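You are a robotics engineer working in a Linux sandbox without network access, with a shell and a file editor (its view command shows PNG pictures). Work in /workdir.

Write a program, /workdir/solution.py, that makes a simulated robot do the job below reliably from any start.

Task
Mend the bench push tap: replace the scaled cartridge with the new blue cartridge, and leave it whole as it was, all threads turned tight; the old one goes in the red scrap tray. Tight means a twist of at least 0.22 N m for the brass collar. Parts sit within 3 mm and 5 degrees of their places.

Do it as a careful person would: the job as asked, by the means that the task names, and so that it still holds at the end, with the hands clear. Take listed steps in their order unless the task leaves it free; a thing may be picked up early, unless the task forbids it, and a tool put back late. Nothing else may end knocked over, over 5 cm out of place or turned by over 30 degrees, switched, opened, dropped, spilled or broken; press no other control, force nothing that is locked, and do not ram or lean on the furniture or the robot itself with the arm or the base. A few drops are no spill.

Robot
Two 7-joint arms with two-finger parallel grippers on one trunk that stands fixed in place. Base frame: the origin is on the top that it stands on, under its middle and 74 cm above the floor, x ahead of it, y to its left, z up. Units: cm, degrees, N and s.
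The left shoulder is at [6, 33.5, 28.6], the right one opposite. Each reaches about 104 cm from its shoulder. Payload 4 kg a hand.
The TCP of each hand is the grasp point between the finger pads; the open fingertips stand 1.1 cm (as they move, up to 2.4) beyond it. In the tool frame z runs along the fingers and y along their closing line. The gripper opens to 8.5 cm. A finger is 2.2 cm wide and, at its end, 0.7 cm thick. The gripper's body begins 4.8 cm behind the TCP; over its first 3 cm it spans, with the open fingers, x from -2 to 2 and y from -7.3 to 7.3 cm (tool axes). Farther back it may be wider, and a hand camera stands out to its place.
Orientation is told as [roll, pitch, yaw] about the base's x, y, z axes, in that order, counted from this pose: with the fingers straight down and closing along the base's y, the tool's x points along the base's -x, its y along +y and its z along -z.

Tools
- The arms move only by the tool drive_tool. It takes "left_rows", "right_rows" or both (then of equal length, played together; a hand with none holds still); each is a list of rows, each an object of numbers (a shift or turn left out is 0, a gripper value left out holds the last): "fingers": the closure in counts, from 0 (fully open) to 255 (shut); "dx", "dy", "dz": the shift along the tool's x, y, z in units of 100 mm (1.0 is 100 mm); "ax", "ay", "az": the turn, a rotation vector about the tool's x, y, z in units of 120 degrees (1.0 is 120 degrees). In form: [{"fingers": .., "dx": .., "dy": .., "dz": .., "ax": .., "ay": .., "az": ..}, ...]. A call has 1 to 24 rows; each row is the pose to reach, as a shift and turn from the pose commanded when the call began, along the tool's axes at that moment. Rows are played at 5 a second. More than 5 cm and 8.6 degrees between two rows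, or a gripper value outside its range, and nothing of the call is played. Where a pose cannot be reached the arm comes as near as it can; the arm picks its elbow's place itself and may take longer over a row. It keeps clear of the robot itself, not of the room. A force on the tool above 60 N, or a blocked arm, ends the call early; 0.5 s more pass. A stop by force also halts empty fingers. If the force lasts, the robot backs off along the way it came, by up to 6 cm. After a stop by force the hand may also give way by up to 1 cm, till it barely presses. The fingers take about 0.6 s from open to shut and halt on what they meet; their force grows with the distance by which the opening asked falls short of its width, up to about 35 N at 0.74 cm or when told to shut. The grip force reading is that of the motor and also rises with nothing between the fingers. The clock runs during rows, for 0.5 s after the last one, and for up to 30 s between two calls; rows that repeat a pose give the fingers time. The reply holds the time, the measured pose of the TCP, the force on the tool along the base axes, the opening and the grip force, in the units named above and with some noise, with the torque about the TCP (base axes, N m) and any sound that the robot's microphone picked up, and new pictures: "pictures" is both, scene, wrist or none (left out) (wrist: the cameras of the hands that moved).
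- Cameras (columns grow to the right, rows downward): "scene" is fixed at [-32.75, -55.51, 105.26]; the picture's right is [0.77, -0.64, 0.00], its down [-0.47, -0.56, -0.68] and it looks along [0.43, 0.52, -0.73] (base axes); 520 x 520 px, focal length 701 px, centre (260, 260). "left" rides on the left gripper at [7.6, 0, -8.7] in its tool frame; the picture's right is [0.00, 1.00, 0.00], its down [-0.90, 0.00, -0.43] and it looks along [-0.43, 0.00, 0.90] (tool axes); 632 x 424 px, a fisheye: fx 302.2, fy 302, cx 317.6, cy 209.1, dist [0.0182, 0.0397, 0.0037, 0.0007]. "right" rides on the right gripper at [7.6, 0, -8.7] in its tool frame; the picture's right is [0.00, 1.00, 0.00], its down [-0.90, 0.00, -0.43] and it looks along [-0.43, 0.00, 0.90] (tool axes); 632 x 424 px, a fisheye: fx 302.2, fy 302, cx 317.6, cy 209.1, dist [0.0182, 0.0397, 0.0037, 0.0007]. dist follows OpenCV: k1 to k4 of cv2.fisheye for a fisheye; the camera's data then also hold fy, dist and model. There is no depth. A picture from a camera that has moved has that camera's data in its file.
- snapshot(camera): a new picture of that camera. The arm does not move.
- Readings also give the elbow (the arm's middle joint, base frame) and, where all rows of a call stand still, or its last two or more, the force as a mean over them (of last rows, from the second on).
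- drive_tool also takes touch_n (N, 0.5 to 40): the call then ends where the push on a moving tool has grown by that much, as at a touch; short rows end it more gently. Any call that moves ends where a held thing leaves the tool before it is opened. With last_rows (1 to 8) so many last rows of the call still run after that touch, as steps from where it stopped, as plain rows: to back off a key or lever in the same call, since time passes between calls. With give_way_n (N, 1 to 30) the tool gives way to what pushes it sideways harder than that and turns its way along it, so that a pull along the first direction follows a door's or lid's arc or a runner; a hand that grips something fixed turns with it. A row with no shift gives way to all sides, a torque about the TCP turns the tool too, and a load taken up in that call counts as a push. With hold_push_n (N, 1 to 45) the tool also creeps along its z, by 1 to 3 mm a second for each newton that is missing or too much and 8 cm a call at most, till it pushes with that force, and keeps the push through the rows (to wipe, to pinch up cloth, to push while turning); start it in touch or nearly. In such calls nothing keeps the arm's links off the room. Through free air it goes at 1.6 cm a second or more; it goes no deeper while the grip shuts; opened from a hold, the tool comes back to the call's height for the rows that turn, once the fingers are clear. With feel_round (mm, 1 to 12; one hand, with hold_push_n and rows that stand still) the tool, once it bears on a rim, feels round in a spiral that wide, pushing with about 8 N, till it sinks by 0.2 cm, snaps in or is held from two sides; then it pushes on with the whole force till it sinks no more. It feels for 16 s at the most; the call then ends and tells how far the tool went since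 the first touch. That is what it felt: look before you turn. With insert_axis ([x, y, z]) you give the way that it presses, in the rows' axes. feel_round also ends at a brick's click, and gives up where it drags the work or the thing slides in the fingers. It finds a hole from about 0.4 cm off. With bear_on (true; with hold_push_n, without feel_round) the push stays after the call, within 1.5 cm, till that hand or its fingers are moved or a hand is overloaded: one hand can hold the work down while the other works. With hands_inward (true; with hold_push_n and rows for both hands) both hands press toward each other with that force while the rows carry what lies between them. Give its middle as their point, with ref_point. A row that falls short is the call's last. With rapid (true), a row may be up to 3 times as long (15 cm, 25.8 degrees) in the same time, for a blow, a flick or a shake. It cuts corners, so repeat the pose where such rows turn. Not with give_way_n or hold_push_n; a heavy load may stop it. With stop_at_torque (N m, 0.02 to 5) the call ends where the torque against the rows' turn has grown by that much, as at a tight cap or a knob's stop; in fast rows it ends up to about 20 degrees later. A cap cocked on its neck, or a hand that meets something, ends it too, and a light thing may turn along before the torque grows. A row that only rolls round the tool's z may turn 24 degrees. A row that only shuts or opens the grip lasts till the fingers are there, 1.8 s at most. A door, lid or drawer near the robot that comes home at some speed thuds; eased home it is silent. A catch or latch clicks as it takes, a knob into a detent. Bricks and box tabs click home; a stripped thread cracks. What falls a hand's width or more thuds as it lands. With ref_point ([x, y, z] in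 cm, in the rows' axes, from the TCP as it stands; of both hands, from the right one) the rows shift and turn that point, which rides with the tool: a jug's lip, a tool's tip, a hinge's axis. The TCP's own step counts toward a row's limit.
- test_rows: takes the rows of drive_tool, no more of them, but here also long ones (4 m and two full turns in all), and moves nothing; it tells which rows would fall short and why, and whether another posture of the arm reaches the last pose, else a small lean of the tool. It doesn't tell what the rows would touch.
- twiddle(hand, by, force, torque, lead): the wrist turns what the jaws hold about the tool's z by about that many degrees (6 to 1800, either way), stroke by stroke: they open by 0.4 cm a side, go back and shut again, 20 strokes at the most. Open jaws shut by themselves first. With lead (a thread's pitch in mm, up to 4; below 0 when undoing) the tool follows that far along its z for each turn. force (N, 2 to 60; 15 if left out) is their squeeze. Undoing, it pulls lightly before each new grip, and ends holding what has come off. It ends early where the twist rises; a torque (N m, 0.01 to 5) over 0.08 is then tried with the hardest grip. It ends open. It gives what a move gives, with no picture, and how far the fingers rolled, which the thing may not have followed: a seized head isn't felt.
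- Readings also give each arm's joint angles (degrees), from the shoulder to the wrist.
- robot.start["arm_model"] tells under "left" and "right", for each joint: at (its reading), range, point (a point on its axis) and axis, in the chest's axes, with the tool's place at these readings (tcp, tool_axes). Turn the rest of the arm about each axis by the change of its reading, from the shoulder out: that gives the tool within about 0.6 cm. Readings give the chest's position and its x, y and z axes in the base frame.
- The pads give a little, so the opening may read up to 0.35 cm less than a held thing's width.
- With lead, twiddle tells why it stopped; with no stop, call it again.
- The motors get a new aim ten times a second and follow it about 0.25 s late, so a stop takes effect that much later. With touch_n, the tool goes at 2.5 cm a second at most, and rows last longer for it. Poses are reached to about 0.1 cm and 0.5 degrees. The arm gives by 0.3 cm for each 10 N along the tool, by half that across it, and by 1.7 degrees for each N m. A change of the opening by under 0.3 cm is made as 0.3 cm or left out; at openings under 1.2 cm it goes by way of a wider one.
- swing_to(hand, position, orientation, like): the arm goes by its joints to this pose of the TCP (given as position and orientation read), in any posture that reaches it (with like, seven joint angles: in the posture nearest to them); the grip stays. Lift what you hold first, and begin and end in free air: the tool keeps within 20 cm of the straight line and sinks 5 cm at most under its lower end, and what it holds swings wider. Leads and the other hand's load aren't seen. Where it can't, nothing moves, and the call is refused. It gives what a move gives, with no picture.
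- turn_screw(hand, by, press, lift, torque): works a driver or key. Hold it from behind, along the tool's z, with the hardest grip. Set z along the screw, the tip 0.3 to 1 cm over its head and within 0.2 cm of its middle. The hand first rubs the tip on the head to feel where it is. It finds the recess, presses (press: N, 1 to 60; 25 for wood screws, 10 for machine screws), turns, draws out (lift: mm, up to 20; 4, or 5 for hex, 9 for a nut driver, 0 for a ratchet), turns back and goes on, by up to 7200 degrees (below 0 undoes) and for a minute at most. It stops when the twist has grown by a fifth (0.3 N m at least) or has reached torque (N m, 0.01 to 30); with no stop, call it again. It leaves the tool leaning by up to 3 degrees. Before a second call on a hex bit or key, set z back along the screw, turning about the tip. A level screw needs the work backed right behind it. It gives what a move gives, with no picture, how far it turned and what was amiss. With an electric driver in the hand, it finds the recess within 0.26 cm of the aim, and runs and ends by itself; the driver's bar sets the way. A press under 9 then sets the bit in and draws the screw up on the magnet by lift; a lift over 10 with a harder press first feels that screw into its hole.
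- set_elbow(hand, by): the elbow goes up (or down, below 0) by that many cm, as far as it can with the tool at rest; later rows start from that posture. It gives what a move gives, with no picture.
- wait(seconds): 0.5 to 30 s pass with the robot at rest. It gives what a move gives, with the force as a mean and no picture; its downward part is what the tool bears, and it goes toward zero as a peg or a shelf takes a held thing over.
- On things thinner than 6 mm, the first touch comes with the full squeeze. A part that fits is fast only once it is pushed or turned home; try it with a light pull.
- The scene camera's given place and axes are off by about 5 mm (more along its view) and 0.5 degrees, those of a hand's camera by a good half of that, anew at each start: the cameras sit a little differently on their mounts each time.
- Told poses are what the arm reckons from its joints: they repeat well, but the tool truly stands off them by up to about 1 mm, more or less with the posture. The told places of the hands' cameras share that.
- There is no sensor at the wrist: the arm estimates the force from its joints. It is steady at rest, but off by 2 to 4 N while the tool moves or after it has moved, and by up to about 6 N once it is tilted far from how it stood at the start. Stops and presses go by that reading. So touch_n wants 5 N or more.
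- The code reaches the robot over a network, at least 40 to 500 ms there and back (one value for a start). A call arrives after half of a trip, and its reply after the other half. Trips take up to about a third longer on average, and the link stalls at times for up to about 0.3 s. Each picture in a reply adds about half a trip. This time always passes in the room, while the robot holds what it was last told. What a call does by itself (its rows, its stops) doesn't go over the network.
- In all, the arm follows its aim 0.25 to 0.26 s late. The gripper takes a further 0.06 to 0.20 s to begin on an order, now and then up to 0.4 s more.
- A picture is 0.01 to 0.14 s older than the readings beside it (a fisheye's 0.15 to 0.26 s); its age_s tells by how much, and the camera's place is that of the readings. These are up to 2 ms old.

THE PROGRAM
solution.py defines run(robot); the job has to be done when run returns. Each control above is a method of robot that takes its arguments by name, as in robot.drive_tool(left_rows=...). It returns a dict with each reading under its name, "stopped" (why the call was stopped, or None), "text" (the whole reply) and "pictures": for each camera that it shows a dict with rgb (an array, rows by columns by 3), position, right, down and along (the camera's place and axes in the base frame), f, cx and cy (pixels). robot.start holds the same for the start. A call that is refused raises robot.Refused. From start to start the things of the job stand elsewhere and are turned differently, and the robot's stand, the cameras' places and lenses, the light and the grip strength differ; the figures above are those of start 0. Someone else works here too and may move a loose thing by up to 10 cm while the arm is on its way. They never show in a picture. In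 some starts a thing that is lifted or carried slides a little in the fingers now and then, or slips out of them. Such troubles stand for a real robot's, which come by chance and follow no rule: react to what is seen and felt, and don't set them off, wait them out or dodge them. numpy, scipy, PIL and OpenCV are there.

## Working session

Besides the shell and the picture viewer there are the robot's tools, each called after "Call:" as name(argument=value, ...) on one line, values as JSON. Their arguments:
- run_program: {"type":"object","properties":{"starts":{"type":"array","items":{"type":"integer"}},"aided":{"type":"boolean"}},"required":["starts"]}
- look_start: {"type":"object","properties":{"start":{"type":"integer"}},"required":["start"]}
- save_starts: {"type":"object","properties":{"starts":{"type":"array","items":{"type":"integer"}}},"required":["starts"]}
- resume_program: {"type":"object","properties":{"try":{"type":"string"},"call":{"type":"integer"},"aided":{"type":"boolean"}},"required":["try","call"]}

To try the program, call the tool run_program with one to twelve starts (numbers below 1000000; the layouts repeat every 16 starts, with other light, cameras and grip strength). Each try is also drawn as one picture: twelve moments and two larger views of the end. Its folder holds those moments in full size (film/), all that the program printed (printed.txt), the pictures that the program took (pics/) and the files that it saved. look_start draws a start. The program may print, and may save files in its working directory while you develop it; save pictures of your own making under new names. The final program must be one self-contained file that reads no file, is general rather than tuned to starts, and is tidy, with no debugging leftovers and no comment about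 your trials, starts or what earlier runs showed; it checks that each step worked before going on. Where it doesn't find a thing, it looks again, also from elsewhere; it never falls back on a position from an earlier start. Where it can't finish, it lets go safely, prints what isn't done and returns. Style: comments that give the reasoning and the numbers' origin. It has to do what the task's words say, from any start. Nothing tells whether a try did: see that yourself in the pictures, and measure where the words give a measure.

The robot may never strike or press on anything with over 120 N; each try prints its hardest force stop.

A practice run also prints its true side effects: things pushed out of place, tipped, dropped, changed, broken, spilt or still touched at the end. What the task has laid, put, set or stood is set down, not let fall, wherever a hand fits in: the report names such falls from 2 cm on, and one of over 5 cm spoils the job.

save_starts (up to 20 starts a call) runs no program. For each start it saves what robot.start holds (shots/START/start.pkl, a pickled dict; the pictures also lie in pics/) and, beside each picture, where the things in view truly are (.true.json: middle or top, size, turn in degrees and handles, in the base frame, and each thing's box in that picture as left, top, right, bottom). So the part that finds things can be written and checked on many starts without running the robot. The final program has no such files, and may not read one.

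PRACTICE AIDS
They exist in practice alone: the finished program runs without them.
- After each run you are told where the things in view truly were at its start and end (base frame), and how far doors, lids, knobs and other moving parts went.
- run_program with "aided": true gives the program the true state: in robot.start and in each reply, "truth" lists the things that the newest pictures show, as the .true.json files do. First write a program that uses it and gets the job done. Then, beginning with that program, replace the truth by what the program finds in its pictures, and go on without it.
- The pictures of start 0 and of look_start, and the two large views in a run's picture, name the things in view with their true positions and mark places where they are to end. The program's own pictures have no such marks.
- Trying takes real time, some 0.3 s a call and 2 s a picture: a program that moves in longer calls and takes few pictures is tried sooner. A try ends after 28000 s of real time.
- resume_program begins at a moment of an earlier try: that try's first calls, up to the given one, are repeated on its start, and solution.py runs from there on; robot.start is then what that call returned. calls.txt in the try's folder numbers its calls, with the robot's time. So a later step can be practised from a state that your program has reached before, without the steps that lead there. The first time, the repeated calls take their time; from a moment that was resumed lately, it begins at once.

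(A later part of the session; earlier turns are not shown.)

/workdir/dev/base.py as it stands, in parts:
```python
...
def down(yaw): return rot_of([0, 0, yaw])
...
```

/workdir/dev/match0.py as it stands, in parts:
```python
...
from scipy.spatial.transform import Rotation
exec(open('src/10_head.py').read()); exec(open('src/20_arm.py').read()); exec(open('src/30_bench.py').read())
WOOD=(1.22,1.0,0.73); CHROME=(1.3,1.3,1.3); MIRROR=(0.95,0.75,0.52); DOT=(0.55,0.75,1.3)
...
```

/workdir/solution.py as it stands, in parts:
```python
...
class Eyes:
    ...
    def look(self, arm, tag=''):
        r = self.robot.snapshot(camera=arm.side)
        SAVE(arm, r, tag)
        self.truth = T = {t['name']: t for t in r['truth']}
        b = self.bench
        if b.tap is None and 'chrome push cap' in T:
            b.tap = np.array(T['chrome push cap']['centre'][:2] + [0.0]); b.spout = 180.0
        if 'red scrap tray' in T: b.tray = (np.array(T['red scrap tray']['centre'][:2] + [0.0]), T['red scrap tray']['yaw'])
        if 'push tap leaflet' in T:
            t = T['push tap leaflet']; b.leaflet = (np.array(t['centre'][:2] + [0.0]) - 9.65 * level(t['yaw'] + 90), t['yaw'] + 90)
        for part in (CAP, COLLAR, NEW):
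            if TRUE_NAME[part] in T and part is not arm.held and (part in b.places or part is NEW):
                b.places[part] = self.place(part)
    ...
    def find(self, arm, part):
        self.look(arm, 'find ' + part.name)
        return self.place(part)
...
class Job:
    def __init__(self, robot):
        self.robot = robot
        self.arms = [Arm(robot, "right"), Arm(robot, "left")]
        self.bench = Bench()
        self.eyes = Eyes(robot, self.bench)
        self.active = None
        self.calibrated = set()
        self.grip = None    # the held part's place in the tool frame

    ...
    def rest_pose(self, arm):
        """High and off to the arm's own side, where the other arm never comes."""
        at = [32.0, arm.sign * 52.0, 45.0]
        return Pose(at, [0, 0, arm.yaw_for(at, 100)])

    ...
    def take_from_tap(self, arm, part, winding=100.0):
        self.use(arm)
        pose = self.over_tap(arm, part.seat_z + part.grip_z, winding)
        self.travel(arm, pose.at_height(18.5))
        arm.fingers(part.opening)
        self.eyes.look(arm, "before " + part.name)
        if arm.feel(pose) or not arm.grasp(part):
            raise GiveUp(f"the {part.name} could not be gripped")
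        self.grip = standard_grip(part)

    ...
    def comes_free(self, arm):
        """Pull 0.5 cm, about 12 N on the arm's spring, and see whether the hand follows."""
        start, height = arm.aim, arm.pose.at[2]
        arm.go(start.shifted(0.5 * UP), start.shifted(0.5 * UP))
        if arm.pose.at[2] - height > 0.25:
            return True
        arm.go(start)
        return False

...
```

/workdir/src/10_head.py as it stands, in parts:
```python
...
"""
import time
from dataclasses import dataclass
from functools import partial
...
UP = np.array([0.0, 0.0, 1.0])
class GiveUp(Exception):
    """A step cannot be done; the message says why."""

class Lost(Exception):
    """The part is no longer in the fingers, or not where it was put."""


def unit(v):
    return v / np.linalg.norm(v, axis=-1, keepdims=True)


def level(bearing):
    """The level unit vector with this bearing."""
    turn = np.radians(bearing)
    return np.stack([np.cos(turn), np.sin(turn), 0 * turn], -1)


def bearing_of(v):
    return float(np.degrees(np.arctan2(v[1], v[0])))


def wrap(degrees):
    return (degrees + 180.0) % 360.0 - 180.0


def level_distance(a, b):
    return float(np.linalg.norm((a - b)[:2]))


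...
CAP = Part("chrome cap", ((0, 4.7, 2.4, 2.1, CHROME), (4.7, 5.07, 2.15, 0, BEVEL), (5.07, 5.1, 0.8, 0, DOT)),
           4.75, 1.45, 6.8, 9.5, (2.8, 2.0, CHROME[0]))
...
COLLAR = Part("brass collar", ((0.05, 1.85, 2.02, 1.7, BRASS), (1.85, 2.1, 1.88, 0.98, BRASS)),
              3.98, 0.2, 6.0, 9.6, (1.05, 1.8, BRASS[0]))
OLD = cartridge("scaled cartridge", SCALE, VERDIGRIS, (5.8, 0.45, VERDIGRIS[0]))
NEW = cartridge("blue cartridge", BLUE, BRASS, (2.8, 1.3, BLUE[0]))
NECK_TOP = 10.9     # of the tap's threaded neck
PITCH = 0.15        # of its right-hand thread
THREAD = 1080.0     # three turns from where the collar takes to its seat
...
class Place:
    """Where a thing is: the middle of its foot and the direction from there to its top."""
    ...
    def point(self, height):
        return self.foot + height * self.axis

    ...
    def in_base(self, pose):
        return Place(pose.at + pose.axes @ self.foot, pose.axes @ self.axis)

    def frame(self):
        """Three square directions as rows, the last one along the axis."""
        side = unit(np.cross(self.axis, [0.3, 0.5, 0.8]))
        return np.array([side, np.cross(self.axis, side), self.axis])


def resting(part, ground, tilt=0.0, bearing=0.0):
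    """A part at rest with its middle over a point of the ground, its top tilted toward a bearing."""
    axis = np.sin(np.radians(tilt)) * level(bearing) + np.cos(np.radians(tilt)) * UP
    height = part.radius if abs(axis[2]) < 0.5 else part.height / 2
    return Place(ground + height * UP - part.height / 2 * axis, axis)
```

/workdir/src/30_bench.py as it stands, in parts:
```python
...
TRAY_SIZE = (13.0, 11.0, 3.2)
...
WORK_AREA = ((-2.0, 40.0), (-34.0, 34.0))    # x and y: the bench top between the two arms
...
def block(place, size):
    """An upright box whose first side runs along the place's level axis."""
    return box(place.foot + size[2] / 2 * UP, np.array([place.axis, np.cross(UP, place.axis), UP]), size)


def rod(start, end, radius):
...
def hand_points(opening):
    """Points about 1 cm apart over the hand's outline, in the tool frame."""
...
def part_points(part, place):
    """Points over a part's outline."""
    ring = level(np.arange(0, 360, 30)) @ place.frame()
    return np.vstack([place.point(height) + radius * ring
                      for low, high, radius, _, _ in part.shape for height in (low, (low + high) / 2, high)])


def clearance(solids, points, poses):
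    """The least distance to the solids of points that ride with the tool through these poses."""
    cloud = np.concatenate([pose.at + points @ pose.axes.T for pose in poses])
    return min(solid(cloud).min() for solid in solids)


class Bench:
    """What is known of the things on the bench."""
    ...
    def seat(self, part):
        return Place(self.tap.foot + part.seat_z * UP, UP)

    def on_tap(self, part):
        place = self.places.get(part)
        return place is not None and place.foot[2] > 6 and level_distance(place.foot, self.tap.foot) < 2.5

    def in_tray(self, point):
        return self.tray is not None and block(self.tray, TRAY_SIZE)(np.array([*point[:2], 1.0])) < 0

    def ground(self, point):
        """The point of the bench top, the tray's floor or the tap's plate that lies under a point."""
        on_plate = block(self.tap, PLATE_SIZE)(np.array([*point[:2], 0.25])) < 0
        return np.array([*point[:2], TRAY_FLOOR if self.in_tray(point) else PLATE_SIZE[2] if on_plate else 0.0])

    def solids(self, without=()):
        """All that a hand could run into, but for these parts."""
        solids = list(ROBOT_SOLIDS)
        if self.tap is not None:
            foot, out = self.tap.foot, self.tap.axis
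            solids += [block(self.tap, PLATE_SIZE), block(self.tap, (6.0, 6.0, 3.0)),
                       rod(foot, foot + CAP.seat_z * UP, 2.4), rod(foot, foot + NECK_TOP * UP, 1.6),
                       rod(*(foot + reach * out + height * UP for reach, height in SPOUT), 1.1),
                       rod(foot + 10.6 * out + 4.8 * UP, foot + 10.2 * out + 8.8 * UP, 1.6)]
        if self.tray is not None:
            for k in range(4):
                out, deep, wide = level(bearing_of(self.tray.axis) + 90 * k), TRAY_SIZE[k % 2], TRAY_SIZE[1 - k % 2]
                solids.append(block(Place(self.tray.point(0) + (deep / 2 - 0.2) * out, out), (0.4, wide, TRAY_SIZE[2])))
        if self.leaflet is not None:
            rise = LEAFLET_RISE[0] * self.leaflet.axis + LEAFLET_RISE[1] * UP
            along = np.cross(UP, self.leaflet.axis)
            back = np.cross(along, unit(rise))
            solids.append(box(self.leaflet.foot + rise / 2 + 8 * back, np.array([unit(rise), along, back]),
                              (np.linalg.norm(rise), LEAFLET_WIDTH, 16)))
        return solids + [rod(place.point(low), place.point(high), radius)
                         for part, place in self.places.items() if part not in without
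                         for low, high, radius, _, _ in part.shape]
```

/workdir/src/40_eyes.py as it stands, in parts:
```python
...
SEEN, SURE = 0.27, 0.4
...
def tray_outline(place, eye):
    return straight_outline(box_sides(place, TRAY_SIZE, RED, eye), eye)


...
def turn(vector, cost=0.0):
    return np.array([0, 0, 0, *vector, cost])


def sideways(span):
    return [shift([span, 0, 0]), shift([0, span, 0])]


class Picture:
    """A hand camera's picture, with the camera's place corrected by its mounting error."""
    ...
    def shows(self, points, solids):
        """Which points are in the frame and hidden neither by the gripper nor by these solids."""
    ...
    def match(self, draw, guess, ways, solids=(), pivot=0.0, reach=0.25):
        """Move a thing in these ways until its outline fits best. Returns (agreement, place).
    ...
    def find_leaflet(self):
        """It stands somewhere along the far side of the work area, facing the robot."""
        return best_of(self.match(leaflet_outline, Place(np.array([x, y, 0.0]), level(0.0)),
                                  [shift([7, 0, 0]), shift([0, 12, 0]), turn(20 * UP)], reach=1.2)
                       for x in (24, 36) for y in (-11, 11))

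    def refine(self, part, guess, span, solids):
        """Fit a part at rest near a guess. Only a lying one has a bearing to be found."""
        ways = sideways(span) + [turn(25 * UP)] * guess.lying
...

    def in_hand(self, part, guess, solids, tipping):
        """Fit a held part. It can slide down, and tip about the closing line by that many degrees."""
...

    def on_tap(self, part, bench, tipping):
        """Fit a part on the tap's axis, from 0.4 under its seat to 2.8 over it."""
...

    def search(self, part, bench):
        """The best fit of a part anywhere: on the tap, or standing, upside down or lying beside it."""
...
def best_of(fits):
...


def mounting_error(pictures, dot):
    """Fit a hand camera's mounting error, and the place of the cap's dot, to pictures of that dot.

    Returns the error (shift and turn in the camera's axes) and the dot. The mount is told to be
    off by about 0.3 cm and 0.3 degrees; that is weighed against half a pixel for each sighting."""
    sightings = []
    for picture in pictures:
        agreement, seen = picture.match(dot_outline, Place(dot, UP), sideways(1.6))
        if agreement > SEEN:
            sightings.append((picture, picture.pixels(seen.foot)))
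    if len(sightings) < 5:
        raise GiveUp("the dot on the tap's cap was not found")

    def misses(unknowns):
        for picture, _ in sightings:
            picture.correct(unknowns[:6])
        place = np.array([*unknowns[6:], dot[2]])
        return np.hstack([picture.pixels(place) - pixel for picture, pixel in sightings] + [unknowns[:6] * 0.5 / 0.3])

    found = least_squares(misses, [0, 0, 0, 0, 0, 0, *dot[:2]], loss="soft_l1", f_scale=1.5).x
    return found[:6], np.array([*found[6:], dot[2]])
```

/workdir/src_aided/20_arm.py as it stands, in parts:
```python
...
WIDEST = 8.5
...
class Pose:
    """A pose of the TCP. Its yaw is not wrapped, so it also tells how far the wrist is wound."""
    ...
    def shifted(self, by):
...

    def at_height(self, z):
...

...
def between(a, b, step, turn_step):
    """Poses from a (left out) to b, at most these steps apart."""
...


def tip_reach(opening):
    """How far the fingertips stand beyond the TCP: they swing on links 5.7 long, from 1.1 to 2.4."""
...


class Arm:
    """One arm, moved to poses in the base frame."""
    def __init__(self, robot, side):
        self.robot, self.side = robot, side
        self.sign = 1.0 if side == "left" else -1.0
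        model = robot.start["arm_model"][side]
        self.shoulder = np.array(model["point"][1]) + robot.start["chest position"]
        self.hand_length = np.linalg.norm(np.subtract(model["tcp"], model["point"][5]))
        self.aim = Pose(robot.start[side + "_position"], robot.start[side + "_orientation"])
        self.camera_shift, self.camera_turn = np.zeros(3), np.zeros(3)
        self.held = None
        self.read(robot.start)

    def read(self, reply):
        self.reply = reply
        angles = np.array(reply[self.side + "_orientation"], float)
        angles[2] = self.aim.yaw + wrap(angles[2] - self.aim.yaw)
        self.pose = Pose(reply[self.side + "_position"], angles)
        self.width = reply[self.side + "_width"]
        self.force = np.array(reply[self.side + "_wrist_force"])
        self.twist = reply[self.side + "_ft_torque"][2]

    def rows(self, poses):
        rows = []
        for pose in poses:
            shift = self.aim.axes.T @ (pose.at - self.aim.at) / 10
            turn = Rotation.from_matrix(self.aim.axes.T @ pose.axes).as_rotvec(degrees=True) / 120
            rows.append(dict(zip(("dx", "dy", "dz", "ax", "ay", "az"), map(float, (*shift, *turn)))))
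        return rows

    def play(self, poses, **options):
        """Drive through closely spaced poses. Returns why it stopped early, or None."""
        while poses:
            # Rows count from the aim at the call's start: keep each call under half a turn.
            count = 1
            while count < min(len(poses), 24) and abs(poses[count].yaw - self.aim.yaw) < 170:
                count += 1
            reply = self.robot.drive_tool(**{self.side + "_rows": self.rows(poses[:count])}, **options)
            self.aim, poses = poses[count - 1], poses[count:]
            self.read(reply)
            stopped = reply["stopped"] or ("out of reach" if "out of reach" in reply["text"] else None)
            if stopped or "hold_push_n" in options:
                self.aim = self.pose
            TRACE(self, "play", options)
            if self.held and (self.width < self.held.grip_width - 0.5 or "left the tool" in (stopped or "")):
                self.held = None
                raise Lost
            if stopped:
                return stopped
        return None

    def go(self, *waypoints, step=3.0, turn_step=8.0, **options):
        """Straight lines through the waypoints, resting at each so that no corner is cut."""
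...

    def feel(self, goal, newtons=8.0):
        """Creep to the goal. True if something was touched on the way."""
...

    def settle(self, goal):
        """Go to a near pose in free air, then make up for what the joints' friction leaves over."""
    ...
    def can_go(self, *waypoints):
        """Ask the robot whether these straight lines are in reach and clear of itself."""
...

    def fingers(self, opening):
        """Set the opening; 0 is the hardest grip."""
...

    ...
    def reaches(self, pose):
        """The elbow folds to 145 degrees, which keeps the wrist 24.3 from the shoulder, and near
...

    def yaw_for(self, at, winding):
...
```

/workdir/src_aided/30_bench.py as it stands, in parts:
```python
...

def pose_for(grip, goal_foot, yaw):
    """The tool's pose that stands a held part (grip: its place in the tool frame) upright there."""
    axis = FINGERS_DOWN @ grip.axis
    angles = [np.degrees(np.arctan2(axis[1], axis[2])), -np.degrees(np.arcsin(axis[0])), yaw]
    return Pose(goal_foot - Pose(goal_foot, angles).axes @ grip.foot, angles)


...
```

View /workdir/pics/m.png

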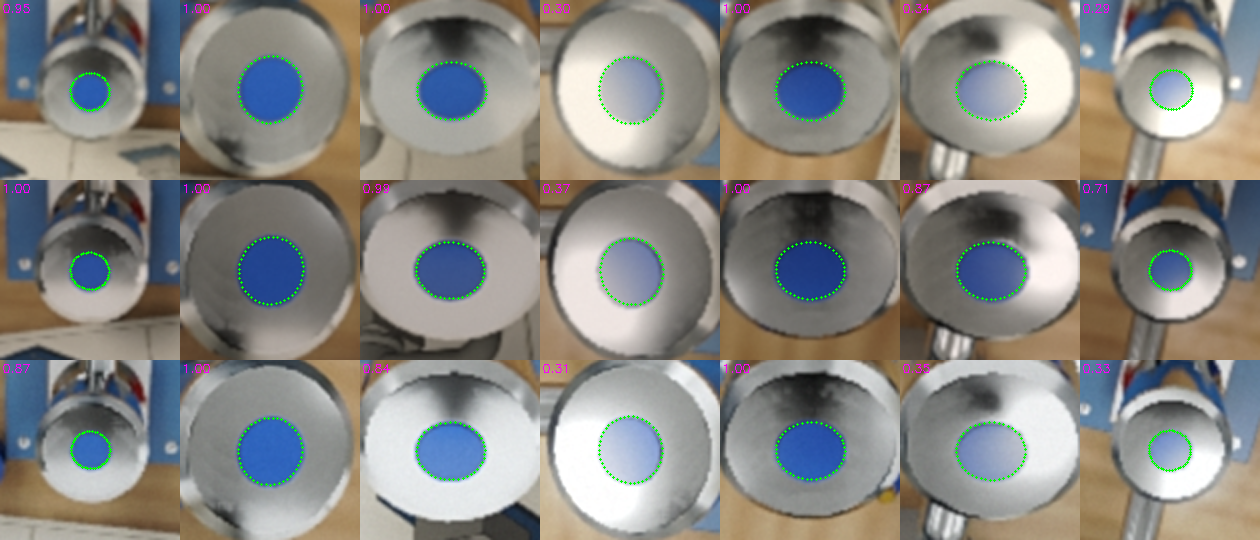

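```bash
cd /workdir; python - <<'E'
s=open('src/40_eyes.py').read()
s=s.replace('''        if agreement > SEEN:
            sightings.append''','''        if agreement > SEEN / 2:    # a lamp's glare can bleach most of the dot
            sightings.append''').replace('if len(sightings) < 5:','if len(sightings) < 4:')
open('src/40_eyes.py','w').write(s)

s=open('src/10_head.py').read()
s=s.replace('''class Lost(Exception):
    """The part is no longer in the fingers, or not where it was put."""''','''class Mishap(Exception):
    """A step went wrong in a way that another go may mend; the message says how."""''')
s=s.replace('''    def frame(self):''','''    def differs(self, other):
        """By more than the open fingers leave room for, or by more than about 8 degrees."""
        return np.linalg.norm(self.point(1.5) - other.point(1.5)) + 5 * np.linalg.norm(self.axis - other.axis) > 0.7

    def frame(self):''')
open('src/10_head.py','w').write(s)

s=open('src/20_arm.py').read()
s=s.replace('''        self.camera_shift, self.camera_turn = np.zeros(3), np.zeros(3)
        self.held = None
''','''        self.camera_error = np.zeros(6)
        self.held = self.grip = None    # the part in the fingers, and its place in the tool frame
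''')
s=s.replace('''        self.force = np.array(reply[self.side + "_wrist_force"])
        self.twist = reply[self.side + "_ft_torque"][2]
''','''
    def heard(self, sound):
        return any(line.startswith("heard") and sound in line for line in self.reply["text"].splitlines())

    def look(self):
        time.sleep(0.3)     # a picture is up to 0.26 s old, and must show the hand at rest
        self.read(self.robot.snapshot(camera=self.side))
        SAVE(self)
        return Picture(self.reply["pictures"][self.side], self.pose, self.width, self.camera_error)
''')
s=s.replace('''            if self.held and (self.width < self.held.grip_width - 0.5 or "left the tool" in (stopped or "")):
                self.held = None
                raise Lost
''','''            # Even a cartridge that has slid down to its stem keeps the fingers 0.8 apart.
            if self.held and (self.width < 0.4 or "left the tool" in (stopped or "")):
                self.held = None
                raise Mishap("it slipped out of the fingers")
''')
s+='''
    def yaws(self, at):
        return [self.yaw_for(at, winding) for winding in range(-135, 136, 15)]
'''
open('src/20_arm.py','w').write(s)

s=open('src/30_bench.py').read()
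s+='''
    def free_spots(self, in_tray):
        """Points of the tray, or else of the bench top: the roomiest first, and of those the nearest."""
        spots = np.array(list(product(*(np.arange(*limits, 1.0) for limits in WORK_AREA), [0.0])))
        room = np.min([solid(spots + height * UP) for solid in self.solids() for height in (0.3, 3, 8)], axis=0)
        distance = np.linalg.norm(spots - self.tap.foot, axis=1)
        inside = block(self.tray, TRAY_SIZE)(spots + UP) < 0
        order = np.argsort(0.08 * distance - np.minimum(room, 7.0))
        wanted = (inside == in_tray) & (room > 3.0) & (in_tray | (distance < 25))
        return [self.ground(spot) for spot in spots[order[wanted[order]]][:240:3]]


# ------------------------------------------------------------------------ choosing grips and ways

RISE = 7.5  # from a grip to its hover: the fingertips then pass over any loose part
LEANS = np.arange(-40, 51, 10)  # the tool's pitch; any more, and the camera or the box opposite meets the bench


def signed_tilt(place, yaw):
    return np.degrees(np.arctan2(place.axis @ level(yaw), place.axis[2]))


def grip_angle(grip):
    """How far a held part's axis is turned about the closing line, from pointing up the fingers."""
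    return np.degrees(np.arctan2(grip.axis[0], -grip.axis[2]))


def grip_for(part, angle):
    """The place in the tool frame at which to hold a part at that angle.

    The pinch is 1 cm behind the fingertips. A slanting fingertip dips one corner, 1.1 off its
    middle, so the pinch goes that much farther up the part."""
    sin, cos = np.sin(np.radians(angle)), np.cos(np.radians(angle))
    axis, height = np.array([sin, 0, -cos]), part.tips_z + abs(cos) + 1.1 * abs(sin)
    if abs(angle) > 120:
        height = part.height - height
    return Place((tip_reach(part.grip_width) - 1.0) * UP - height * axis, axis)


def pose_for(grip, place, yaw):
    """The tool's pose, with its closing line level, that brings a part so held to a place."""
    angles = [0, np.clip(wrap(grip_angle(grip) + signed_tilt(place, yaw)), LEANS[0], LEANS[-1]), yaw]
    return Pose(place.foot - Pose(place.foot, angles).axes @ grip.foot, angles)


def landing_tilt(part, grip):
    """The least tilt at which a part so held can be put to rest; it rights itself by 7 degrees."""
    return next(tilt for tilt in (0, part.lying_tilt, -part.lying_tilt, 180)
                if LEANS[0] - 7 <= wrap(grip_angle(grip) + tilt) <= LEANS[-1] + 7)


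def ranked(bench, part, candidates):
    """Of (cost, arm, pose), those in reach with room for the open hand on its way down, the best first."""
    solids, hand = bench.solids([part]), hand_points(part.opening)
    body, options = hand[hand[:, 2] < -4], []
    for cost, arm, pose in candidates:
        way = [pose.shifted(height * UP) for height in np.linspace(0, RISE, 4)]
        if arm.reaches(way[0]) and arm.reaches(way[-1]) and pose.at[2] + min(body @ pose.axes[2]) > 0.7:
            room = clearance(solids, hand, way)
            if room > 0.4:
                # A cm of room, up to 2.5, is worth 20 degrees of lean; a half-wound wrist breaks ties.
                cost += 0.05 * abs(pose.angles[1]) - min(room, 2.5) + 0.002 * abs(arm.winding(pose) - 60)
                options.append((cost, arm, pose))
    return sorted(options, key=lambda option: option[0])


def approaches(bench, part, place, arms):
    """Ways to take a part, with the first of these arms if that is as good.

    A fallen part is taken with the tool leaning one way, so that leaning the other way rights it by
    a quarter turn. The scrap needs no righting."""
    candidates = []
    for arm in arms:
        standing = abs(place.axis[2]) > 0.98
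        for yaw, lean in product(arm.yaws(place.foot) if standing else bearing_of(place.axis) + 180 * np.arange(-3, 4), LEANS):
            angle = wrap(lean - signed_tilt(place, yaw))
            if not (place.lying and abs(angle) > 100):
                grip = grip_for(part, angle)
                cost = 0.3 * (arm is not arms[0]) + abs(landing_tilt(part, grip)) / 15 * (part is not OLD)
                candidates.append((cost, arm, pose_for(grip, place, yaw)))
    return ranked(bench, part, candidates)


def landings(bench, arm, arms):
    """Ways to set the held part down: the scrap in the tray, any other part beside the tap.

    One that has to be laid on its side goes only where one of these arms can then stand it up."""
    part, tilt = arm.held, landing_tilt(arm.held, arm.grip)
    for spot in bench.free_spots(in_tray=part is OLD):
        poses = [pose_for(arm.grip, resting(part, spot, tilt, yaw), yaw) for yaw in arm.yaws(spot)]
        for option in ranked(bench, part, [(0.0, arm, pose) for pose in poses])[:8]:
            place = arm.grip.in_base(option[2])
            if tilt == 0 or part is OLD or any(landing_tilt(part, place.in_tool(pose)) == 0
                                               for _, _, pose in approaches(bench, part, place, arms)[:1]):
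                yield option


def route(bench, arm, goal):
    """Up, across and down, no higher than it takes for hand and load to clear everything by 2 cm."""
    solids, points = bench.solids(), hand_points(arm.width)
    if arm.held:
        points = np.vstack([points, part_points(arm.held, arm.grip)])
    lowest = max(arm.aim.at[2], goal.at[2])
    for height in np.arange(lowest, max(lowest, 34.0) + 2.0, 2.0):
        start, end = arm.aim.at_height(height), goal.at_height(height)
        across = between(start, end, 1.5, 8.0)
        if all(arm.reaches(pose) for pose in across[2:]) and clearance(solids, points, across) > 2.0:
            break
    return start, end, goal
'''
open('src/30_bench.py','w').write(s)
E
cat > src/50_job.py <<'E'


# --------------------------------------------------------------------------- handling the parts

# From the first the whole work area shows; the others look behind the tap and into its corners.
VIEWPOINTS = ((20, 0, 30), (20, -15, 24), (20, 15, 24), (9, -13, 24), (9, 13, 24))


class Hands:
    """Looks for parts, takes them and puts them down. One arm works while the other waits aside."""

    def __init__(self, robot):
        self.bench = Bench()
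        self.arm, self.other = Arm(robot, "right"), Arm(robot, "left")
        self.taps = {}  # the tap as each arm reckons it: the two differ by up to 0.2 cm

    @property
    def arms(self):
        return [self.arm, self.other]

    @staticmethod
    def rest(arm):
        """High and off to the arm's own side, where the other arm never comes."""
        at = np.array([32.0, arm.sign * 52.0, 45.0])
        if np.linalg.norm(arm.aim.at - at) > 1:
            arm.go(arm.aim.at_height(max(arm.aim.at[2], 32.0)), Pose(at, [0, 0, arm.yaw_for(at, 100)]), step=4.0)

    def use(self, arm):
        if arm is not self.arm:
            self.arm, self.other = arm, self.arm
            self.bench.tap = self.taps.get(arm, self.bench.tap)
        self.rest(self.other)

    def travel(self, goal):
        stopped = self.arm.go(*route(self.bench, self.arm, goal))
        if stopped:
            raise Mishap(f"the arm did not arrive ({stopped})")

    def first_in_reach(self, options, what):
        """The pose of the best option that the robot itself finds in reach; its arm gets the bench."""
        for _, arm, pose in islice(options, 40):
            self.use(arm)
            if arm.can_go(*route(self.bench, arm, pose.shifted(RISE * UP)), pose):
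                NOTE(what, arm.side, pose.at, pose.angles, _)
                return pose
        raise GiveUp(f"there is no way to {what}")

    # ---- looking

    def viewpoints(self):
        for winding, at in product((115, -65), VIEWPOINTS):
            pose = Pose(at, [0, 0, self.arm.yaw_for(at, winding)])
            if (clearance(self.bench.solids(), hand_points(WIDEST), [pose]) > 2.0 and self.arm.reaches(pose)
                    and self.arm.can_go(*route(self.bench, self.arm, pose))):
                yield pose

    def seek(self, name, find):
        """Look from one viewpoint after another until sure; failing that, go by the best fit."""
        fits = []
        for pose in self.viewpoints():
            self.travel(pose)
            fits.append(find(self.arm.look()))
            NOTE("seek", name, fits[-1])
            if fits[-1][0] > SURE:
                break
        agreement, place = best_of(fits)
        if agreement < SEEN:
            raise GiveUp(f"the {name} was not found")
        return place

    def find_missing(self):
        """Nothing is planned while a thing's place is unknown."""
        bench = self.bench
        if bench.tray is None:
            bench.tray = self.seek("red scrap tray", Picture.find_tray)
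        for part in (NEW, OLD, COLLAR, CAP):
            if part not in bench.places and part is not self.arm.held:
                bench.places[part] = self.seek(part.name, lambda picture: picture.search(part, bench))

    def still_there(self, picture, part):
        """Fit a part anew. False if it has moved; if it is not seen at all, its place is forgotten."""
        bench, was = self.bench, self.bench.places[part]
        fit = picture.refine(part, was, 1.5, bench.solids([part]))
        if fit[0] < SURE:
            fit = best_of([fit, picture.search(part, bench)])
        NOTE("still", part.name, fit)
        if fit[0] < SEEN:
            del bench.places[part]
            return False
        bench.places[part] = fit[1]
        return not was.differs(fit[1])

    def neighbours_still_there(self, picture, but):
        """The same for the loose things that are near the hand and in plain view."""
        bench, arm = self.bench, self.arm
        load = part_solids(arm.held, arm.grip.in_base(arm.pose)) if arm.held else []
        still = True
        if level_distance(bench.tray.foot, arm.pose.at) < 15:
            was = bench.tray
            agreement, seen = picture.match(tray_outline, was, sideways(2.5) + [turn(25 * UP)], load, reach=0.8)
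            NOTE("tray", agreement, seen)
            if picture.shows(tray_outline(was, picture.eye).points, load + bench.solids()[:0]).mean() > 0.7:
                bench.tray = seen if agreement > SURE else None
                still = agreement > SURE and not was.differs(seen)
        for part, place in list(bench.places.items()):
            if (part is not but and not bench.on_tap(part) and level_distance(place.foot, arm.pose.at) < 15
                    and picture.shows(part_points(part, place), bench.solids([part]) + load).mean() > 0.9):
                still &= self.still_there(picture, part)
        return still

    def follow_load(self, tipping=4.0):
        """Look how the held part sits in the fingers now. Returns the picture."""
        arm = self.arm
        picture = arm.look()
        agreement, place = picture.in_hand(arm.held, arm.grip.in_base(arm.pose), self.bench.solids(), tipping)
        # So near the camera the fingers' shade dims it; the width already tells that it is there.
        if agreement > 0.7 * SEEN:
            arm.grip = centred(place.in_tool(arm.pose))
        NOTE("load", agreement, arm.grip, arm.grip.in_base(arm.pose))
        return picture

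    def load_height(self):
        """Of the held part's foot, as a fresh look shows it."""
        self.follow_load()
        return self.arm.grip.in_base(self.arm.pose).foot[2]

    # ---- taking and putting down

    def grasp(self, part, arms=None):
        """Shut the fingers on a part, wherever it has got to."""
        for attempt in range(8):
            self.find_missing()
            place = self.bench.places[part]
            pose = self.first_in_reach(approaches(self.bench, part, place, arms or self.arms), f"take the {part.name}")
            arm, grip = self.arm, place.in_tool(pose)
            arm.fingers(part.opening)
            self.travel(pose.shifted(RISE * UP))
            picture = arm.look()
            if not self.still_there(picture, part) or attempt < 2 and not self.neighbours_still_there(picture, part):
                continue
            pose = pose_for(grip, self.bench.places[part], pose.yaw)
            arm.settle(pose.shifted(RISE * UP))
            if not arm.feel(pose) and self.still_there(arm.look(), part) and arm.grasp(part):
                arm.grip = centred(self.bench.places.pop(part).in_tool(arm.pose))
                return
            arm.fingers(part.opening)
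            arm.go(pose.shifted(RISE * UP))
        raise GiveUp(f"the {part.name} could not be gripped")

    def lift(self):
        """Straight up: slowly while a snap lets go, then clear of the tap or of the part's neighbours."""
        arm = self.arm
        self.follow_load(tipping=10.0)
        if arm.go(arm.aim.shifted(1.5 * UP), step=0.4):
            raise GiveUp(f"the {arm.held.name} is stuck")
        arm.go(arm.aim.shifted((RISE - 1.5) * UP), step=1.5)
        self.follow_load()

    def let_go(self):
        """Open, rise, and return the picture from there."""
        arm, part = self.arm, self.arm.held
        self.bench.places[part] = arm.grip.in_base(arm.pose)
        arm.fingers(part.opening)
        arm.go(arm.aim.shifted(RISE * UP))
        return arm.look()

    def set_down(self):
        """Lower the held part by touch, and open only once a look shows it on the ground."""
        arm, part, bench = self.arm, self.arm.held, self.bench
        for attempt in range(5):
            self.find_missing()
            pose = self.first_in_reach(landings(bench, arm, self.arms), f"set the {part.name} down")
            place = arm.grip.in_base(pose)
            self.travel(pose.shifted(RISE * UP))
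            picture = self.follow_load()
            if attempt < 2 and not self.neighbours_still_there(picture, part):
                continue
            pose = pose_for(arm.grip, place, pose.yaw)
            arm.go(pose.shifted(2.5 * UP))
            arm.feel(pose.shifted(-0.8 * UP), 6.0)
            if self.load_height() < place.foot[2] + 0.8:
                foot = arm.grip.in_base(arm.pose).foot
                picture = self.let_go()
                bench.places[part] = Place(np.array([*foot[:2], place.foot[2]]), place.axis if place.lying else np.sign(place.axis[2]) * UP)
                self.still_there(picture, part)
                return picture
            arm.go(pose.shifted(RISE * UP))
        raise GiveUp(f"the {part.name} could not be set down")

    def lower_onto_tap(self, home, newtons):
        """Line the held part up over the tap and push it down until its foot is at that height."""
        arm, bench = self.arm, self.bench
        yaw = arm.yaw_for(bench.tap.foot, 100)
        top = max([NECK_TOP] + [bench.places[part].point(part.height)[2] for part in bench.places if bench.on_tap(part)])

        def pose_at(height):
            return pose_for(arm.grip, Place(bench.tap.foot + height * UP, UP), yaw)

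        for _ in range(3):
            # It may have slid down by 2 cm on the way, unseen.
            self.travel(pose_at(top + 2.5))
            self.follow_load()
            arm.settle(pose_at(top + 1.0))
            arm.feel(pose_at(home - 0.6), newtons)
            snapped = arm.heard("snap")
            if self.load_height() < home + 0.4:
                return snapped
            arm.play([arm.aim] * 3, hold_push_n=newtons, feel_round=3.0, insert_axis=list(-arm.aim.axes[2]))
            snapped = arm.heard("snap")
            if self.load_height() < home + 0.4:
                return snapped
            arm.go(pose_at(top + 2.5), step=1.0)
        raise Mishap("it does not go onto the tap")

    def leave_on_tap(self, home):
        """Let go, and see that the part stays at that height, within the 3 mm that the task allows."""
        part = self.arm.held
        picture = self.let_go()
        agreement, place = picture.on_tap(part, self.bench, 1.0)
        NOTE("left on tap", part.name, agreement, place)
        self.bench.places[part] = Place(self.bench.tap.foot + home * UP, UP)
        if agreement < SEEN or abs(place.foot[2] - home) > 0.35:
            raise Mishap("it does not sit where it should")


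# ------------------------------------------------------------------------------------- the job

STROKE = (-20.0, 130.0)     # the last joint's angles between which the collar is turned
SEAT_TWIST = 0.45   # twice the 0.22 N m asked, as the estimate wanders by 0.2; the pads slip at 0.7
# For calibrating: the wrist's winding, and where the cap's dot is to be in the tool frame.
DOT_VIEWS = ((-55, (0, 0, 13)), (-55, (0, 0, 3)), (30, (0, 0, 3)), (30, (6, -5, 5)),
             (115, (0, 0, 3)), (115, (6, 5, 5)), (115, (0, 0, 15)))


class Job(Hands):
    """The steps of the repair. Each can be begun again, from wherever its part has got to."""

    def survey(self):
        """Find everything, and calibrate each camera on the tap, which is its own arm's target too."""
        bench = self.bench
        self.use(self.arm)
        bench.tap = self.seek("tap", Picture.find_tap)
        agreement, leaflet = self.arm.look().find_leaflet()
        bench.leaflet = leaflet if agreement > SURE else None
        for arm in self.arms:
            self.use(arm)
            dot, pictures = bench.seat(CAP).point(CAP.height), []
            for winding, in_tool in DOT_VIEWS:
                pose = Pose(dot, [0, 0, arm.yaw_for(dot, winding)])
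                self.travel(pose.shifted(-pose.axes @ in_tool))
                pictures.append(arm.look())
            arm.camera_error, dot = mounting_error(pictures, dot)
            # The plate looks the same from both ends; only the spout, seen from all sides, tells.
            both_ways = [Place(dot * [1, 1, 0], way * bench.tap.axis) for way in (1, -1)]
            bench.tap = self.taps[arm] = max(both_ways, key=lambda tap: sum(
                picture.match(tap_outline, tap, [turn(5 * UP)], reach=0.8)[0] for picture in pictures))
            NOTE("calibrated", arm.camera_error, bench.tap, bench.leaflet)
        bench.places.update({part: bench.seat(part) for part in (CAP, COLLAR, OLD)})
        self.find_missing()

    # ---- the collar's thread

    def stroke(self, way, press=0.0, **options):
        """Grip the collar anew and turn it by one stroke: way 1 undoes, -1 does up.

        Returns how far it turned, and whether it was stopped. The grip is always at the seat's
        height, so it gets deeper as the collar climbs."""
        arm, tap = self.arm, self.bench.tap
        first, last = sorted(arm.yaw_for(tap.foot, winding) for winding in STROKE)[::way]
        start = pose_for(grip_for(COLLAR, 0), self.bench.seat(COLLAR), first)
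        arm.fingers(COLLAR.grip_width + 1.2)
        arm.go(start, turn_step=22.0 if abs(arm.aim.angles[:2]).max() < 1 else 8.0)
        if not arm.grasp(COLLAR):
            raise Mishap("the fingers missed it")
        pressed = start.shifted(-press * UP)
        stopped = arm.go(*[pressed] * (press > 0), pressed.turned(last - first, PITCH * (last - first) / 360), **options)
        if press:
            arm.go(arm.aim.shifted(press * UP))
        return abs(arm.pose.yaw - first), bool(stopped)

    def comes_free(self):
        """Pull 0.5 cm, about 12 N on the arm's spring, and see whether the hand follows."""
        arm = self.arm
        start, height = arm.aim, arm.pose.at[2]
        arm.go(start.shifted(0.5 * UP), start.shifted(0.5 * UP))
        free = arm.pose.at[2] - height > 0.25
        arm.go(start)
        return free

    def unscrew(self):
        for _ in range(14):
            if self.comes_free():
                return
            self.stroke(1, turn_step=15.0)
            self.arm.grip = grip_for(COLLAR, 0)
            self.arm.grip.foot[2] -= PITCH * THREAD / 360
        self.let_go()
        raise GiveUp("the brass collar does not come off")

    def screw_tight(self):
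        """Tight is two stops in a row by the twist, the second at once, after the thread's full length."""
        # The thread takes within a turn under 0.2 cm of press, about 6 N.
        for _ in range(3):
            turned, stopped = self.stroke(-1, press=0.2, turn_step=10.0, stop_at_torque=SEAT_TWIST)
            if not self.comes_free():
                break
        else:
            raise Mishap("its thread does not take")
        while turned < THREAD + 450:
            # Slowly in the stroke that may meet the seat: the stop comes a quarter of a second late.
            near = turned + STROKE[1] - STROKE[0] > THREAD - 90
            stopped_before = stopped
            more, stopped = self.stroke(-1, turn_step=5.0 if near else 15.0, stop_at_torque=SEAT_TWIST)
            turned += more
            NOTE("turned", turned, stopped)
            if stopped_before and stopped and more < 25:
                if turned < THREAD - 180:
                    raise Mishap("it jams before its seat")
                return
        raise Mishap("it does not come tight")

    # ---- the steps

    def take(self, part, arms=None):
        self.find_missing()
        screwed = part is COLLAR and self.bench.on_tap(part)
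        self.grasp(part, arms)
        if screwed:
            self.unscrew()
        self.lift()

    def put_aside(self, part):
        self.take(part)
        self.set_down()

    def scrap(self, part):
        bench = self.bench
        self.find_missing()
        over_tray = bench.tray.foot + 8 * UP
        self.take(part, [arm for arm in self.arms if arm.reaches(Pose(over_tray, [0, 0, arm.yaw_for(over_tray, 60)]))])
        self.neighbours_still_there(self.set_down(), part)
        self.find_missing()
        if not bench.in_tray(bench.places[part].point(part.height / 2)):
            raise Mishap("it is not in the tray")

    def take_upright(self, part):
        """A part that does not stand on the bench, squarely and the right way up, is first put so."""
        for _ in range(5):
            self.find_missing()
            if self.bench.places[part].tilt < 10 and not self.bench.on_tap(part):
                self.take(part)
                if landing_tilt(part, self.arm.grip) == 0:
                    return
                self.set_down()
            else:
                self.put_aside(part)
        raise GiveUp(f"the {part.name} could not be stood up")

    def fit_cartridge(self, part):
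        self.take_upright(part)
        self.lower_onto_tap(part.seat_z, 15.0)
        self.leave_on_tap(part.seat_z)

    def fit_collar(self, part):
        self.take_upright(part)
        entry = part.seat_z + PITCH * THREAD / 360
        self.lower_onto_tap(entry, 6.0)
        # The carrying grip may lean or have slid, so the turning begins with a new one.
        self.leave_on_tap(entry)
        self.grasp(part, [self.arm])
        self.screw_tight()
        self.leave_on_tap(part.seat_z)

    def fit_cap(self, part):
        self.take_upright(part)
        if not self.lower_onto_tap(part.seat_z, 25.0):
            self.arm.feel(self.arm.aim.shifted(-1.5 * UP), 38.0)
        self.leave_on_tap(part.seat_z)

    def persist(self, step, part):
        for attempt in range(5):
            try:
                if attempt:
                    self.start_afresh(part)
                return step(part)
            except Mishap as how:
                print(f"The {part.name}: {how}.")
                NOTE("MISHAP", how)
        raise GiveUp(f"the {part.name} kept going wrong")

    def start_afresh(self, part):
        """Empty the hand, and forget where the part is, so that it is looked for."""
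        if self.arm.held and level_distance(self.arm.pose.at, self.bench.tap.foot) < 2.5 and self.arm.grip.in_base(self.arm.pose).foot[2] < NECK_TOP:
            self.let_go()
        elif self.arm.held:
            self.set_down()
        self.bench.places.pop(part, None)

    def stand_down(self):
        """Leave nothing in the hands, and the hands clear."""
        if self.arm.held:
            try:
                self.start_afresh(self.arm.held)
            except (GiveUp, Mishap):
                self.arm.held = None
                self.arm.feel(self.arm.aim.at_height(2.5), 6.0)
                self.arm.fingers(WIDEST)
        for arm in self.arms:
            self.rest(arm)


def run(robot):
    job = Job(robot)
    steps = [("take the chrome cap off", job.put_aside, CAP),
             ("unscrew the brass collar", job.put_aside, COLLAR),
             ("put the scaled cartridge in the tray", job.scrap, OLD),
             ("fit the blue cartridge", job.fit_cartridge, NEW),
             ("screw the brass collar tight", job.fit_collar, COLLAR),
             ("press the chrome cap on", job.fit_cap, CAP)]
    try:
        job.survey()
        while steps:
            job.persist(*steps[0][1:])
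            del steps[0]
        print("The tap is mended.")
    except (GiveUp, Mishap, robot.Refused) as why:
        print(f"Stopped: {why}. Not done: {'; '.join(step[0] for step in steps)}.")
    job.stand_down()
E
python - <<'E'
s=open('/workdir/src/30_bench.py').read()
s=s.replace('''def clearance(''','''def part_solids(part, place):
    return [rod(place.point(low), place.point(high), radius) for low, high, radius, _, _ in part.shape]


def clearance(''')
s=s.replace('''        return solids + [rod(place.point(low), place.point(high), radius)
                         for part, place in self.places.items() if part not in without
                         for low, high, radius, _, _ in part.shape]
''','''        for part, place in self.places.items():
            if part not in without:
                solids += part_solids(part, place)
        return solids
''')
s=s.replace('''def pose_for(''','''def centred(grip):
    """The shut fingers centre and square a part along their closing line."""
    return Place(grip.foot * [1, 0, 1], unit(grip.axis * [1, 0, 1]))


def pose_for(''')
open('/workdir/src/30_bench.py','w').write(s)
E
cd /workdir; cat > dev/trace.py <<'E'


import pickle as _pickle, sys as _sys
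_LOG = open('log.txt', 'w', buffering=1)
def _p(*a): print(*a, file=_LOG)
_SHOTS = [0]
def _truth(r):
    return {t['name'].split()[0]: (t['centre'], t['tilt']) for t in r.get('truth') or [] if t['name'] in ('brass collar', 'scaled cartridge', 'blue cartridge', 'chrome push cap')}
def TRACE(arm, what, more=None):
    r, h = arm.reply, arm.side
    extra = [l[:150] for l in r['text'].split('\n') if not l.startswith(('left_', 'right_', 'chest', 'clock', 'truth', 'pictures', 'right joints', 'left joints', 'stopped'))]
    _p(f"{r['clock']:6.1f} {h[0]} {what} {more or ''}", r[h + '_position'], np.round(arm.pose.angles, 1).tolist(), 'F', r[h + '_wrist_force'], 'Tz', r[h + '_ft_torque'][2], 'w', arm.width, 'j7', r[h + '_joint angles'][6], 'ez', r[h + '_elbow'][2], (r['stopped'] or '')[:70], extra or '')
def SAVE(arm):
    _SHOTS[0] += 1; r = arm.reply; tag = _sys._getframe(2).f_code.co_name
    _pickle.dump(dict(pic=r['pictures'][arm.side], at=arm.pose.at, angles=arm.pose.angles, side=arm.side, width=arm.width, tag=tag, held=arm.held and arm.held.name, truth=r.get('truth'), cal=arm.camera_error), open(f'v{_SHOTS[0]:03d}.pkl', 'wb'))
    _p(f'   shot {_SHOTS[0]} {tag}', _truth(r))
def _f(x):
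    if isinstance(x, tuple): return ' '.join(map(_f, x))
    if isinstance(x, Place): return f'<{np.round(x.foot, 2).tolist()} t{x.tilt:.0f} b{bearing_of(x.axis):.0f}>'
    if isinstance(x, (np.ndarray, float, np.floating)): return str(np.round(x, 2).tolist())
    return str(x)
def NOTE(*a):
    _p('   note', _f(a))
E
cat > dev/build.sh <<'E'
#!/bin/sh
# build.sh dev [extra file] | final
cd /workdir
if [ "$1" = final ]; then
  cat src/10_head.py src/20_arm.py src/30_bench.py src/40_eyes.py src/50_job.py | grep -v '^ *\(TRACE\|NOTE\|SAVE\)(' > solution.py
else
  cat src/10_head.py dev/trace.py src/20_arm.py src/30_bench.py src/40_eyes.py src/50_job.py $2 > solution.py
fi
python -c "import ast;ast.parse(open('solution.py').read())"; wc -l solution.py
E
chmod +x dev/build.sh; dev/build.sh dev; python -m pyflakes solution.py 2>&1 | head
```

```text
1307 solution.py
python3.13: No module named pyflakes
```

```bash
cd /workdir; python - <<'E'
s=open('src/20_arm.py').read()
s=s.replace('''    def heard(self, sound):''','''    @property
    def load(self):
        """The held part's place in the base frame."""
        return self.grip.in_base(self.pose)

    def heard(self, sound):''')
open('src/20_arm.py','w').write(s)
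s=open('src/30_bench.py').read()
s=s.replace('''    def on_tap(self, part):
        place = self.places.get(part)
        return place is not None and place.foot[2] > 6 and level_distance(place.foot, self.tap.foot) < 2.5
''','''    def on_tap(self, place):
        return 6 < place.foot[2] < 13.5 and level_distance(place.foot, self.tap.foot) < 2.5
''')
s=s.replace('''    def solids(self, without=()):''','''    def put_to_rest(self, part, place):
        """Where a part that is let go at this place comes to rest."""
        tilt = part.lying_tilt if place.lying else 0.0 if place.tilt < 90 else 180.0
        return resting(part, self.ground(place.point(part.height / 2)), tilt, bearing_of(place.axis))

    def solids(self, without=()):''')
s=s.replace('''part_points(arm.held, arm.grip)''','''part_points(arm.held, arm.grip)''')
open('src/30_bench.py','w').write(s)
s=open('src/50_job.py').read()
s=s.replace('arm.grip.in_base(arm.pose)','arm.load').replace('self.arm.grip.in_base(self.arm.pose)','self.arm.load')
a=s.index('        load = part_solids'); b=s.index('        for part, place in list(')
s=s[:a]+'''        load, tray, still = part_solids(arm.held, arm.load) if arm.held else [], bench.tray, True
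        NOTE("tray shows", picture.shows(tray_outline(tray, picture.eye).points, load).mean())
        if level_distance(tray.foot, arm.pose.at) < 15 and picture.shows(tray_outline(tray, picture.eye).points, load).mean() > 0.7:
            agreement, seen = picture.match(tray_outline, tray, sideways(2.5) + [turn(25 * UP)], load, reach=0.8)
            NOTE("tray", agreement, seen)
            bench.tray = seen if agreement > SURE else None
            still = agreement > SURE and not tray.differs(seen)
'''+s[b:]
s=s.replace('not bench.on_tap(part) and level','not bench.on_tap(place) and level')
s=s.replace('''                foot = arm.load.foot
                picture = self.let_go()
                bench.places[part] = Place(np.array([*foot[:2], place.foot[2]]), place.axis if place.lying else np.sign(place.axis[2]) * UP)
''','''                picture = self.let_go(bench.put_to_rest(part, arm.load))
''')
s=s.replace('''    def let_go(self):
        """Open, rise, and return the picture from there."""
        arm, part = self.arm, self.arm.held
        self.bench.places[part] = arm.load
''','''    def let_go(self, place):
        """Leave the held part at that place, rise, and return the picture from there."""
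        arm, part = self.arm, self.arm.held
        self.bench.places[part] = place
''')
s=s.replace('''[bench.places[part].point(part.height)[2] for part in bench.places if bench.on_tap(part)]''','''[place.point(part.height)[2] for part, place in bench.places.items() if bench.on_tap(place)]''')
s=s.replace('list(-arm.aim.axes[2])','(-arm.aim.axes[2]).tolist()')
s=s.replace('''        picture = self.let_go()
        agreement, place = picture.on_tap(part, self.bench, 1.0)
        NOTE("left on tap", part.name, agreement, place)
        self.bench.places[part] = Place(self.bench.tap.foot + home * UP, UP)
''','''        picture = self.let_go(Place(self.bench.tap.foot + home * UP, UP))
        agreement, place = picture.on_tap(part, self.bench, 1.0)
        NOTE("left on tap", part.name, agreement, place)
''')
s=s.replace('''        self.let_go()
        raise GiveUp("the brass collar does''','''        raise GiveUp("the brass collar does''')
s=s.replace('''        self.find_missing()
        screwed = part is COLLAR and self.bench.on_tap(part)
        self.grasp(part, arms)
        if screwed:
''','''        self.grasp(part, arms)
        if part is COLLAR and self.bench.on_tap(self.arm.load):
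''')
s=s.replace('not self.bench.on_tap(part):','not self.bench.on_tap(self.bench.places[part]):')
a=s.index('        if self.arm.held and level_distance'); b=s.index('        self.bench.places.pop(part, None)')
s=s[:a]+'''        if not self.arm.held:
            self.arm.fingers(part.opening)
        elif self.bench.on_tap(self.arm.load) and self.arm.load.foot[2] < NECK_TOP:
            self.let_go(self.arm.load)
        else:
            self.set_down()
'''+s[b:]
open('src/50_job.py','w').write(s)
E
grep -n "on_tap(" src/50_job.py | cut -c1-150; dev/build.sh dev
```

```text
104:            if (part is not but and not bench.on_tap(place) and level_distance(place.foot, arm.pose.at) < 15
190:        top = max([NECK_TOP] + [place.point(part.height)[2] for part, place in bench.places.items() if bench.on_tap(place)])
211:    def leave_on_tap(self, home):
215:        agreement, place = picture.on_tap(part, self.bench, 1.0)
320:        if part is COLLAR and self.bench.on_tap(self.arm.load):
342:            if self.bench.places[part].tilt < 10 and not self.bench.on_tap(self.bench.places[part]):
354:        self.leave_on_tap(part.seat_z)
361:        self.leave_on_tap(entry)
364:        self.leave_on_tap(part.seat_z)
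370:        self.leave_on_tap(part.seat_z)
387:        elif self.bench.on_tap(self.arm.load) and self.arm.load.foot[2] < NECK_TOP:
1310 solution.py
```

Call:
run_program(starts=[2,13], aided=true)

```text
start 2: the program crashed; ended at 8 s after 4 calls; force stops 0; side effects: none; picture: runs/018_start2/film.png
truly, at the start (base frame, cm): blue cartridge middle [7.8, 3.8, 3.2], turned -44.0 degrees; chrome push cap middle [19.0, -1.0, 12.1], turned -90.0 degrees; scrap top [15.0, 19.0, 0.4], turned -87.0 degrees; push tap leaflet middle [36.0, -4.8, 13.3], turned -86.0 degrees
truly, at the end (base frame, cm): blue cartridge middle [7.8, 3.8, 3.2], turned -44.0 degrees; chrome push cap middle [19.0, -1.0, 12.1], turned -90.0 degrees; scrap top [15.0, 19.0, 0.4], turned -87.0 degrees; push tap leaflet middle [36.0, -4.8, 13.3], turned -86.0 degrees; red scrap tray middle [15.0, 19.0, 1.6], turned -87.0 degrees
Traceback (most recent call last):
  File "solution.py", line 1303, in run
    job.survey()
    ~~~~~~~~~~^^
  File "solution.py", line 1125, in survey
    bench.tap = self.seek("tap", Picture.find_tap)
                ~~~~~~~~~^^^^^^^^^^^^^^^^^^^^^^^^^
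  File "solution.py", line 950, in seek
    fits.append(find(self.arm.look()))
                     ~~~~~~~~~~~~~^^
  File "solution.py", line 249, in look
    self.read(self.robot.snapshot(camera=self.side))
    ~~~~~~~~~^^^^^^^^^^^^^^^^^^^^^^^^^^^^^^^^^^^^^^^
  File "solution.py", line 234, in read
    angles = np.array(reply[self.side + "_orientation"], float)
                      ~~~~~^^^^^^^^^^^^^^^^^^^^^^^^^^^^
KeyError: 'right_orientation'

start 13: the program crashed; ended at 10 s after 4 calls; force stops 0; side effects: none; picture: runs/018_start13/film.png
truly, at the start (base frame, cm): blue cartridge middle [23.2, -8.2, 3.2], turned -98.0 degrees; chrome push cap middle [19.0, -1.0, 12.1], turned -90.0 degrees; scrap top [15.0, 19.0, 0.4], turned -87.0 degrees; push tap leaflet middle [37.8, 0.8, 13.3], turned -94.0 degrees; red scrap tray middle [15.0, 19.0, 1.6], turned -87.0 degrees
truly, at the end (base frame, cm): blue cartridge middle [23.2, -8.2, 3.2], turned -98.0 degrees; chrome push cap middle [19.0, -1.0, 12.1], turned -90.0 degrees; scrap top [15.0, 19.0, 0.4], turned -87.0 degrees; push tap leaflet middle [37.8, 0.8, 13.3], turned -94.0 degrees; red scrap tray middle [15.0, 19.0, 1.6], turned -87.0 degrees
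Traceback (most recent call last):
  File "solution.py", line 1303, in run
    job.survey()
    ~~~~~~~~~~^^
  File "solution.py", line 1125, in survey
    bench.tap = self.seek("tap", Picture.find_tap)
                ~~~~~~~~~^^^^^^^^^^^^^^^^^^^^^^^^^
  File "solution.py", line 950, in seek
    fits.append(find(self.arm.look()))
                     ~~~~~~~~~~~~~^^
  File "solution.py", line 249, in look
    self.read(self.robot.snapshot(camera=self.side))
    ~~~~~~~~~^^^^^^^^^^^^^^^^^^^^^^^^^^^^^^^^^^^^^^^
  File "solution.py", line 234, in read
    angles = np.array(reply[self.side + "_orientation"], float)
                      ~~~~~^^^^^^^^^^^^^^^^^^^^^^^^^^^^
KeyError: 'right_orientation'
```

```bash
cd /workdir; python - <<'E'
s=open('src/20_arm.py').read()
a=s.index('        time.sleep(0.3)'); b=s.index('    def rows(')
s=s[:a]+'''        self.read(self.robot.wait(seconds=0.5))     # a picture is up to 0.26 s old, and must show the hand at rest
        reply = self.robot.snapshot(camera=self.side)
        SAVE(self, reply)
        return Picture(reply["pictures"][self.side], self.pose, self.width, self.camera_error)

'''+s[b:]
open('src/20_arm.py','w').write(s)
s=open('src/10_head.py').read().replace('import time\n','')
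open('src/10_head.py','w').write(s)
s=open('dev/trace.py').read().replace('def SAVE(arm):','def SAVE(arm, r):').replace(' r = arm.reply; tag',' tag')
open('dev/trace.py','w').write(s)
E
dev/build.sh dev
```

```text
1309 solution.py
```

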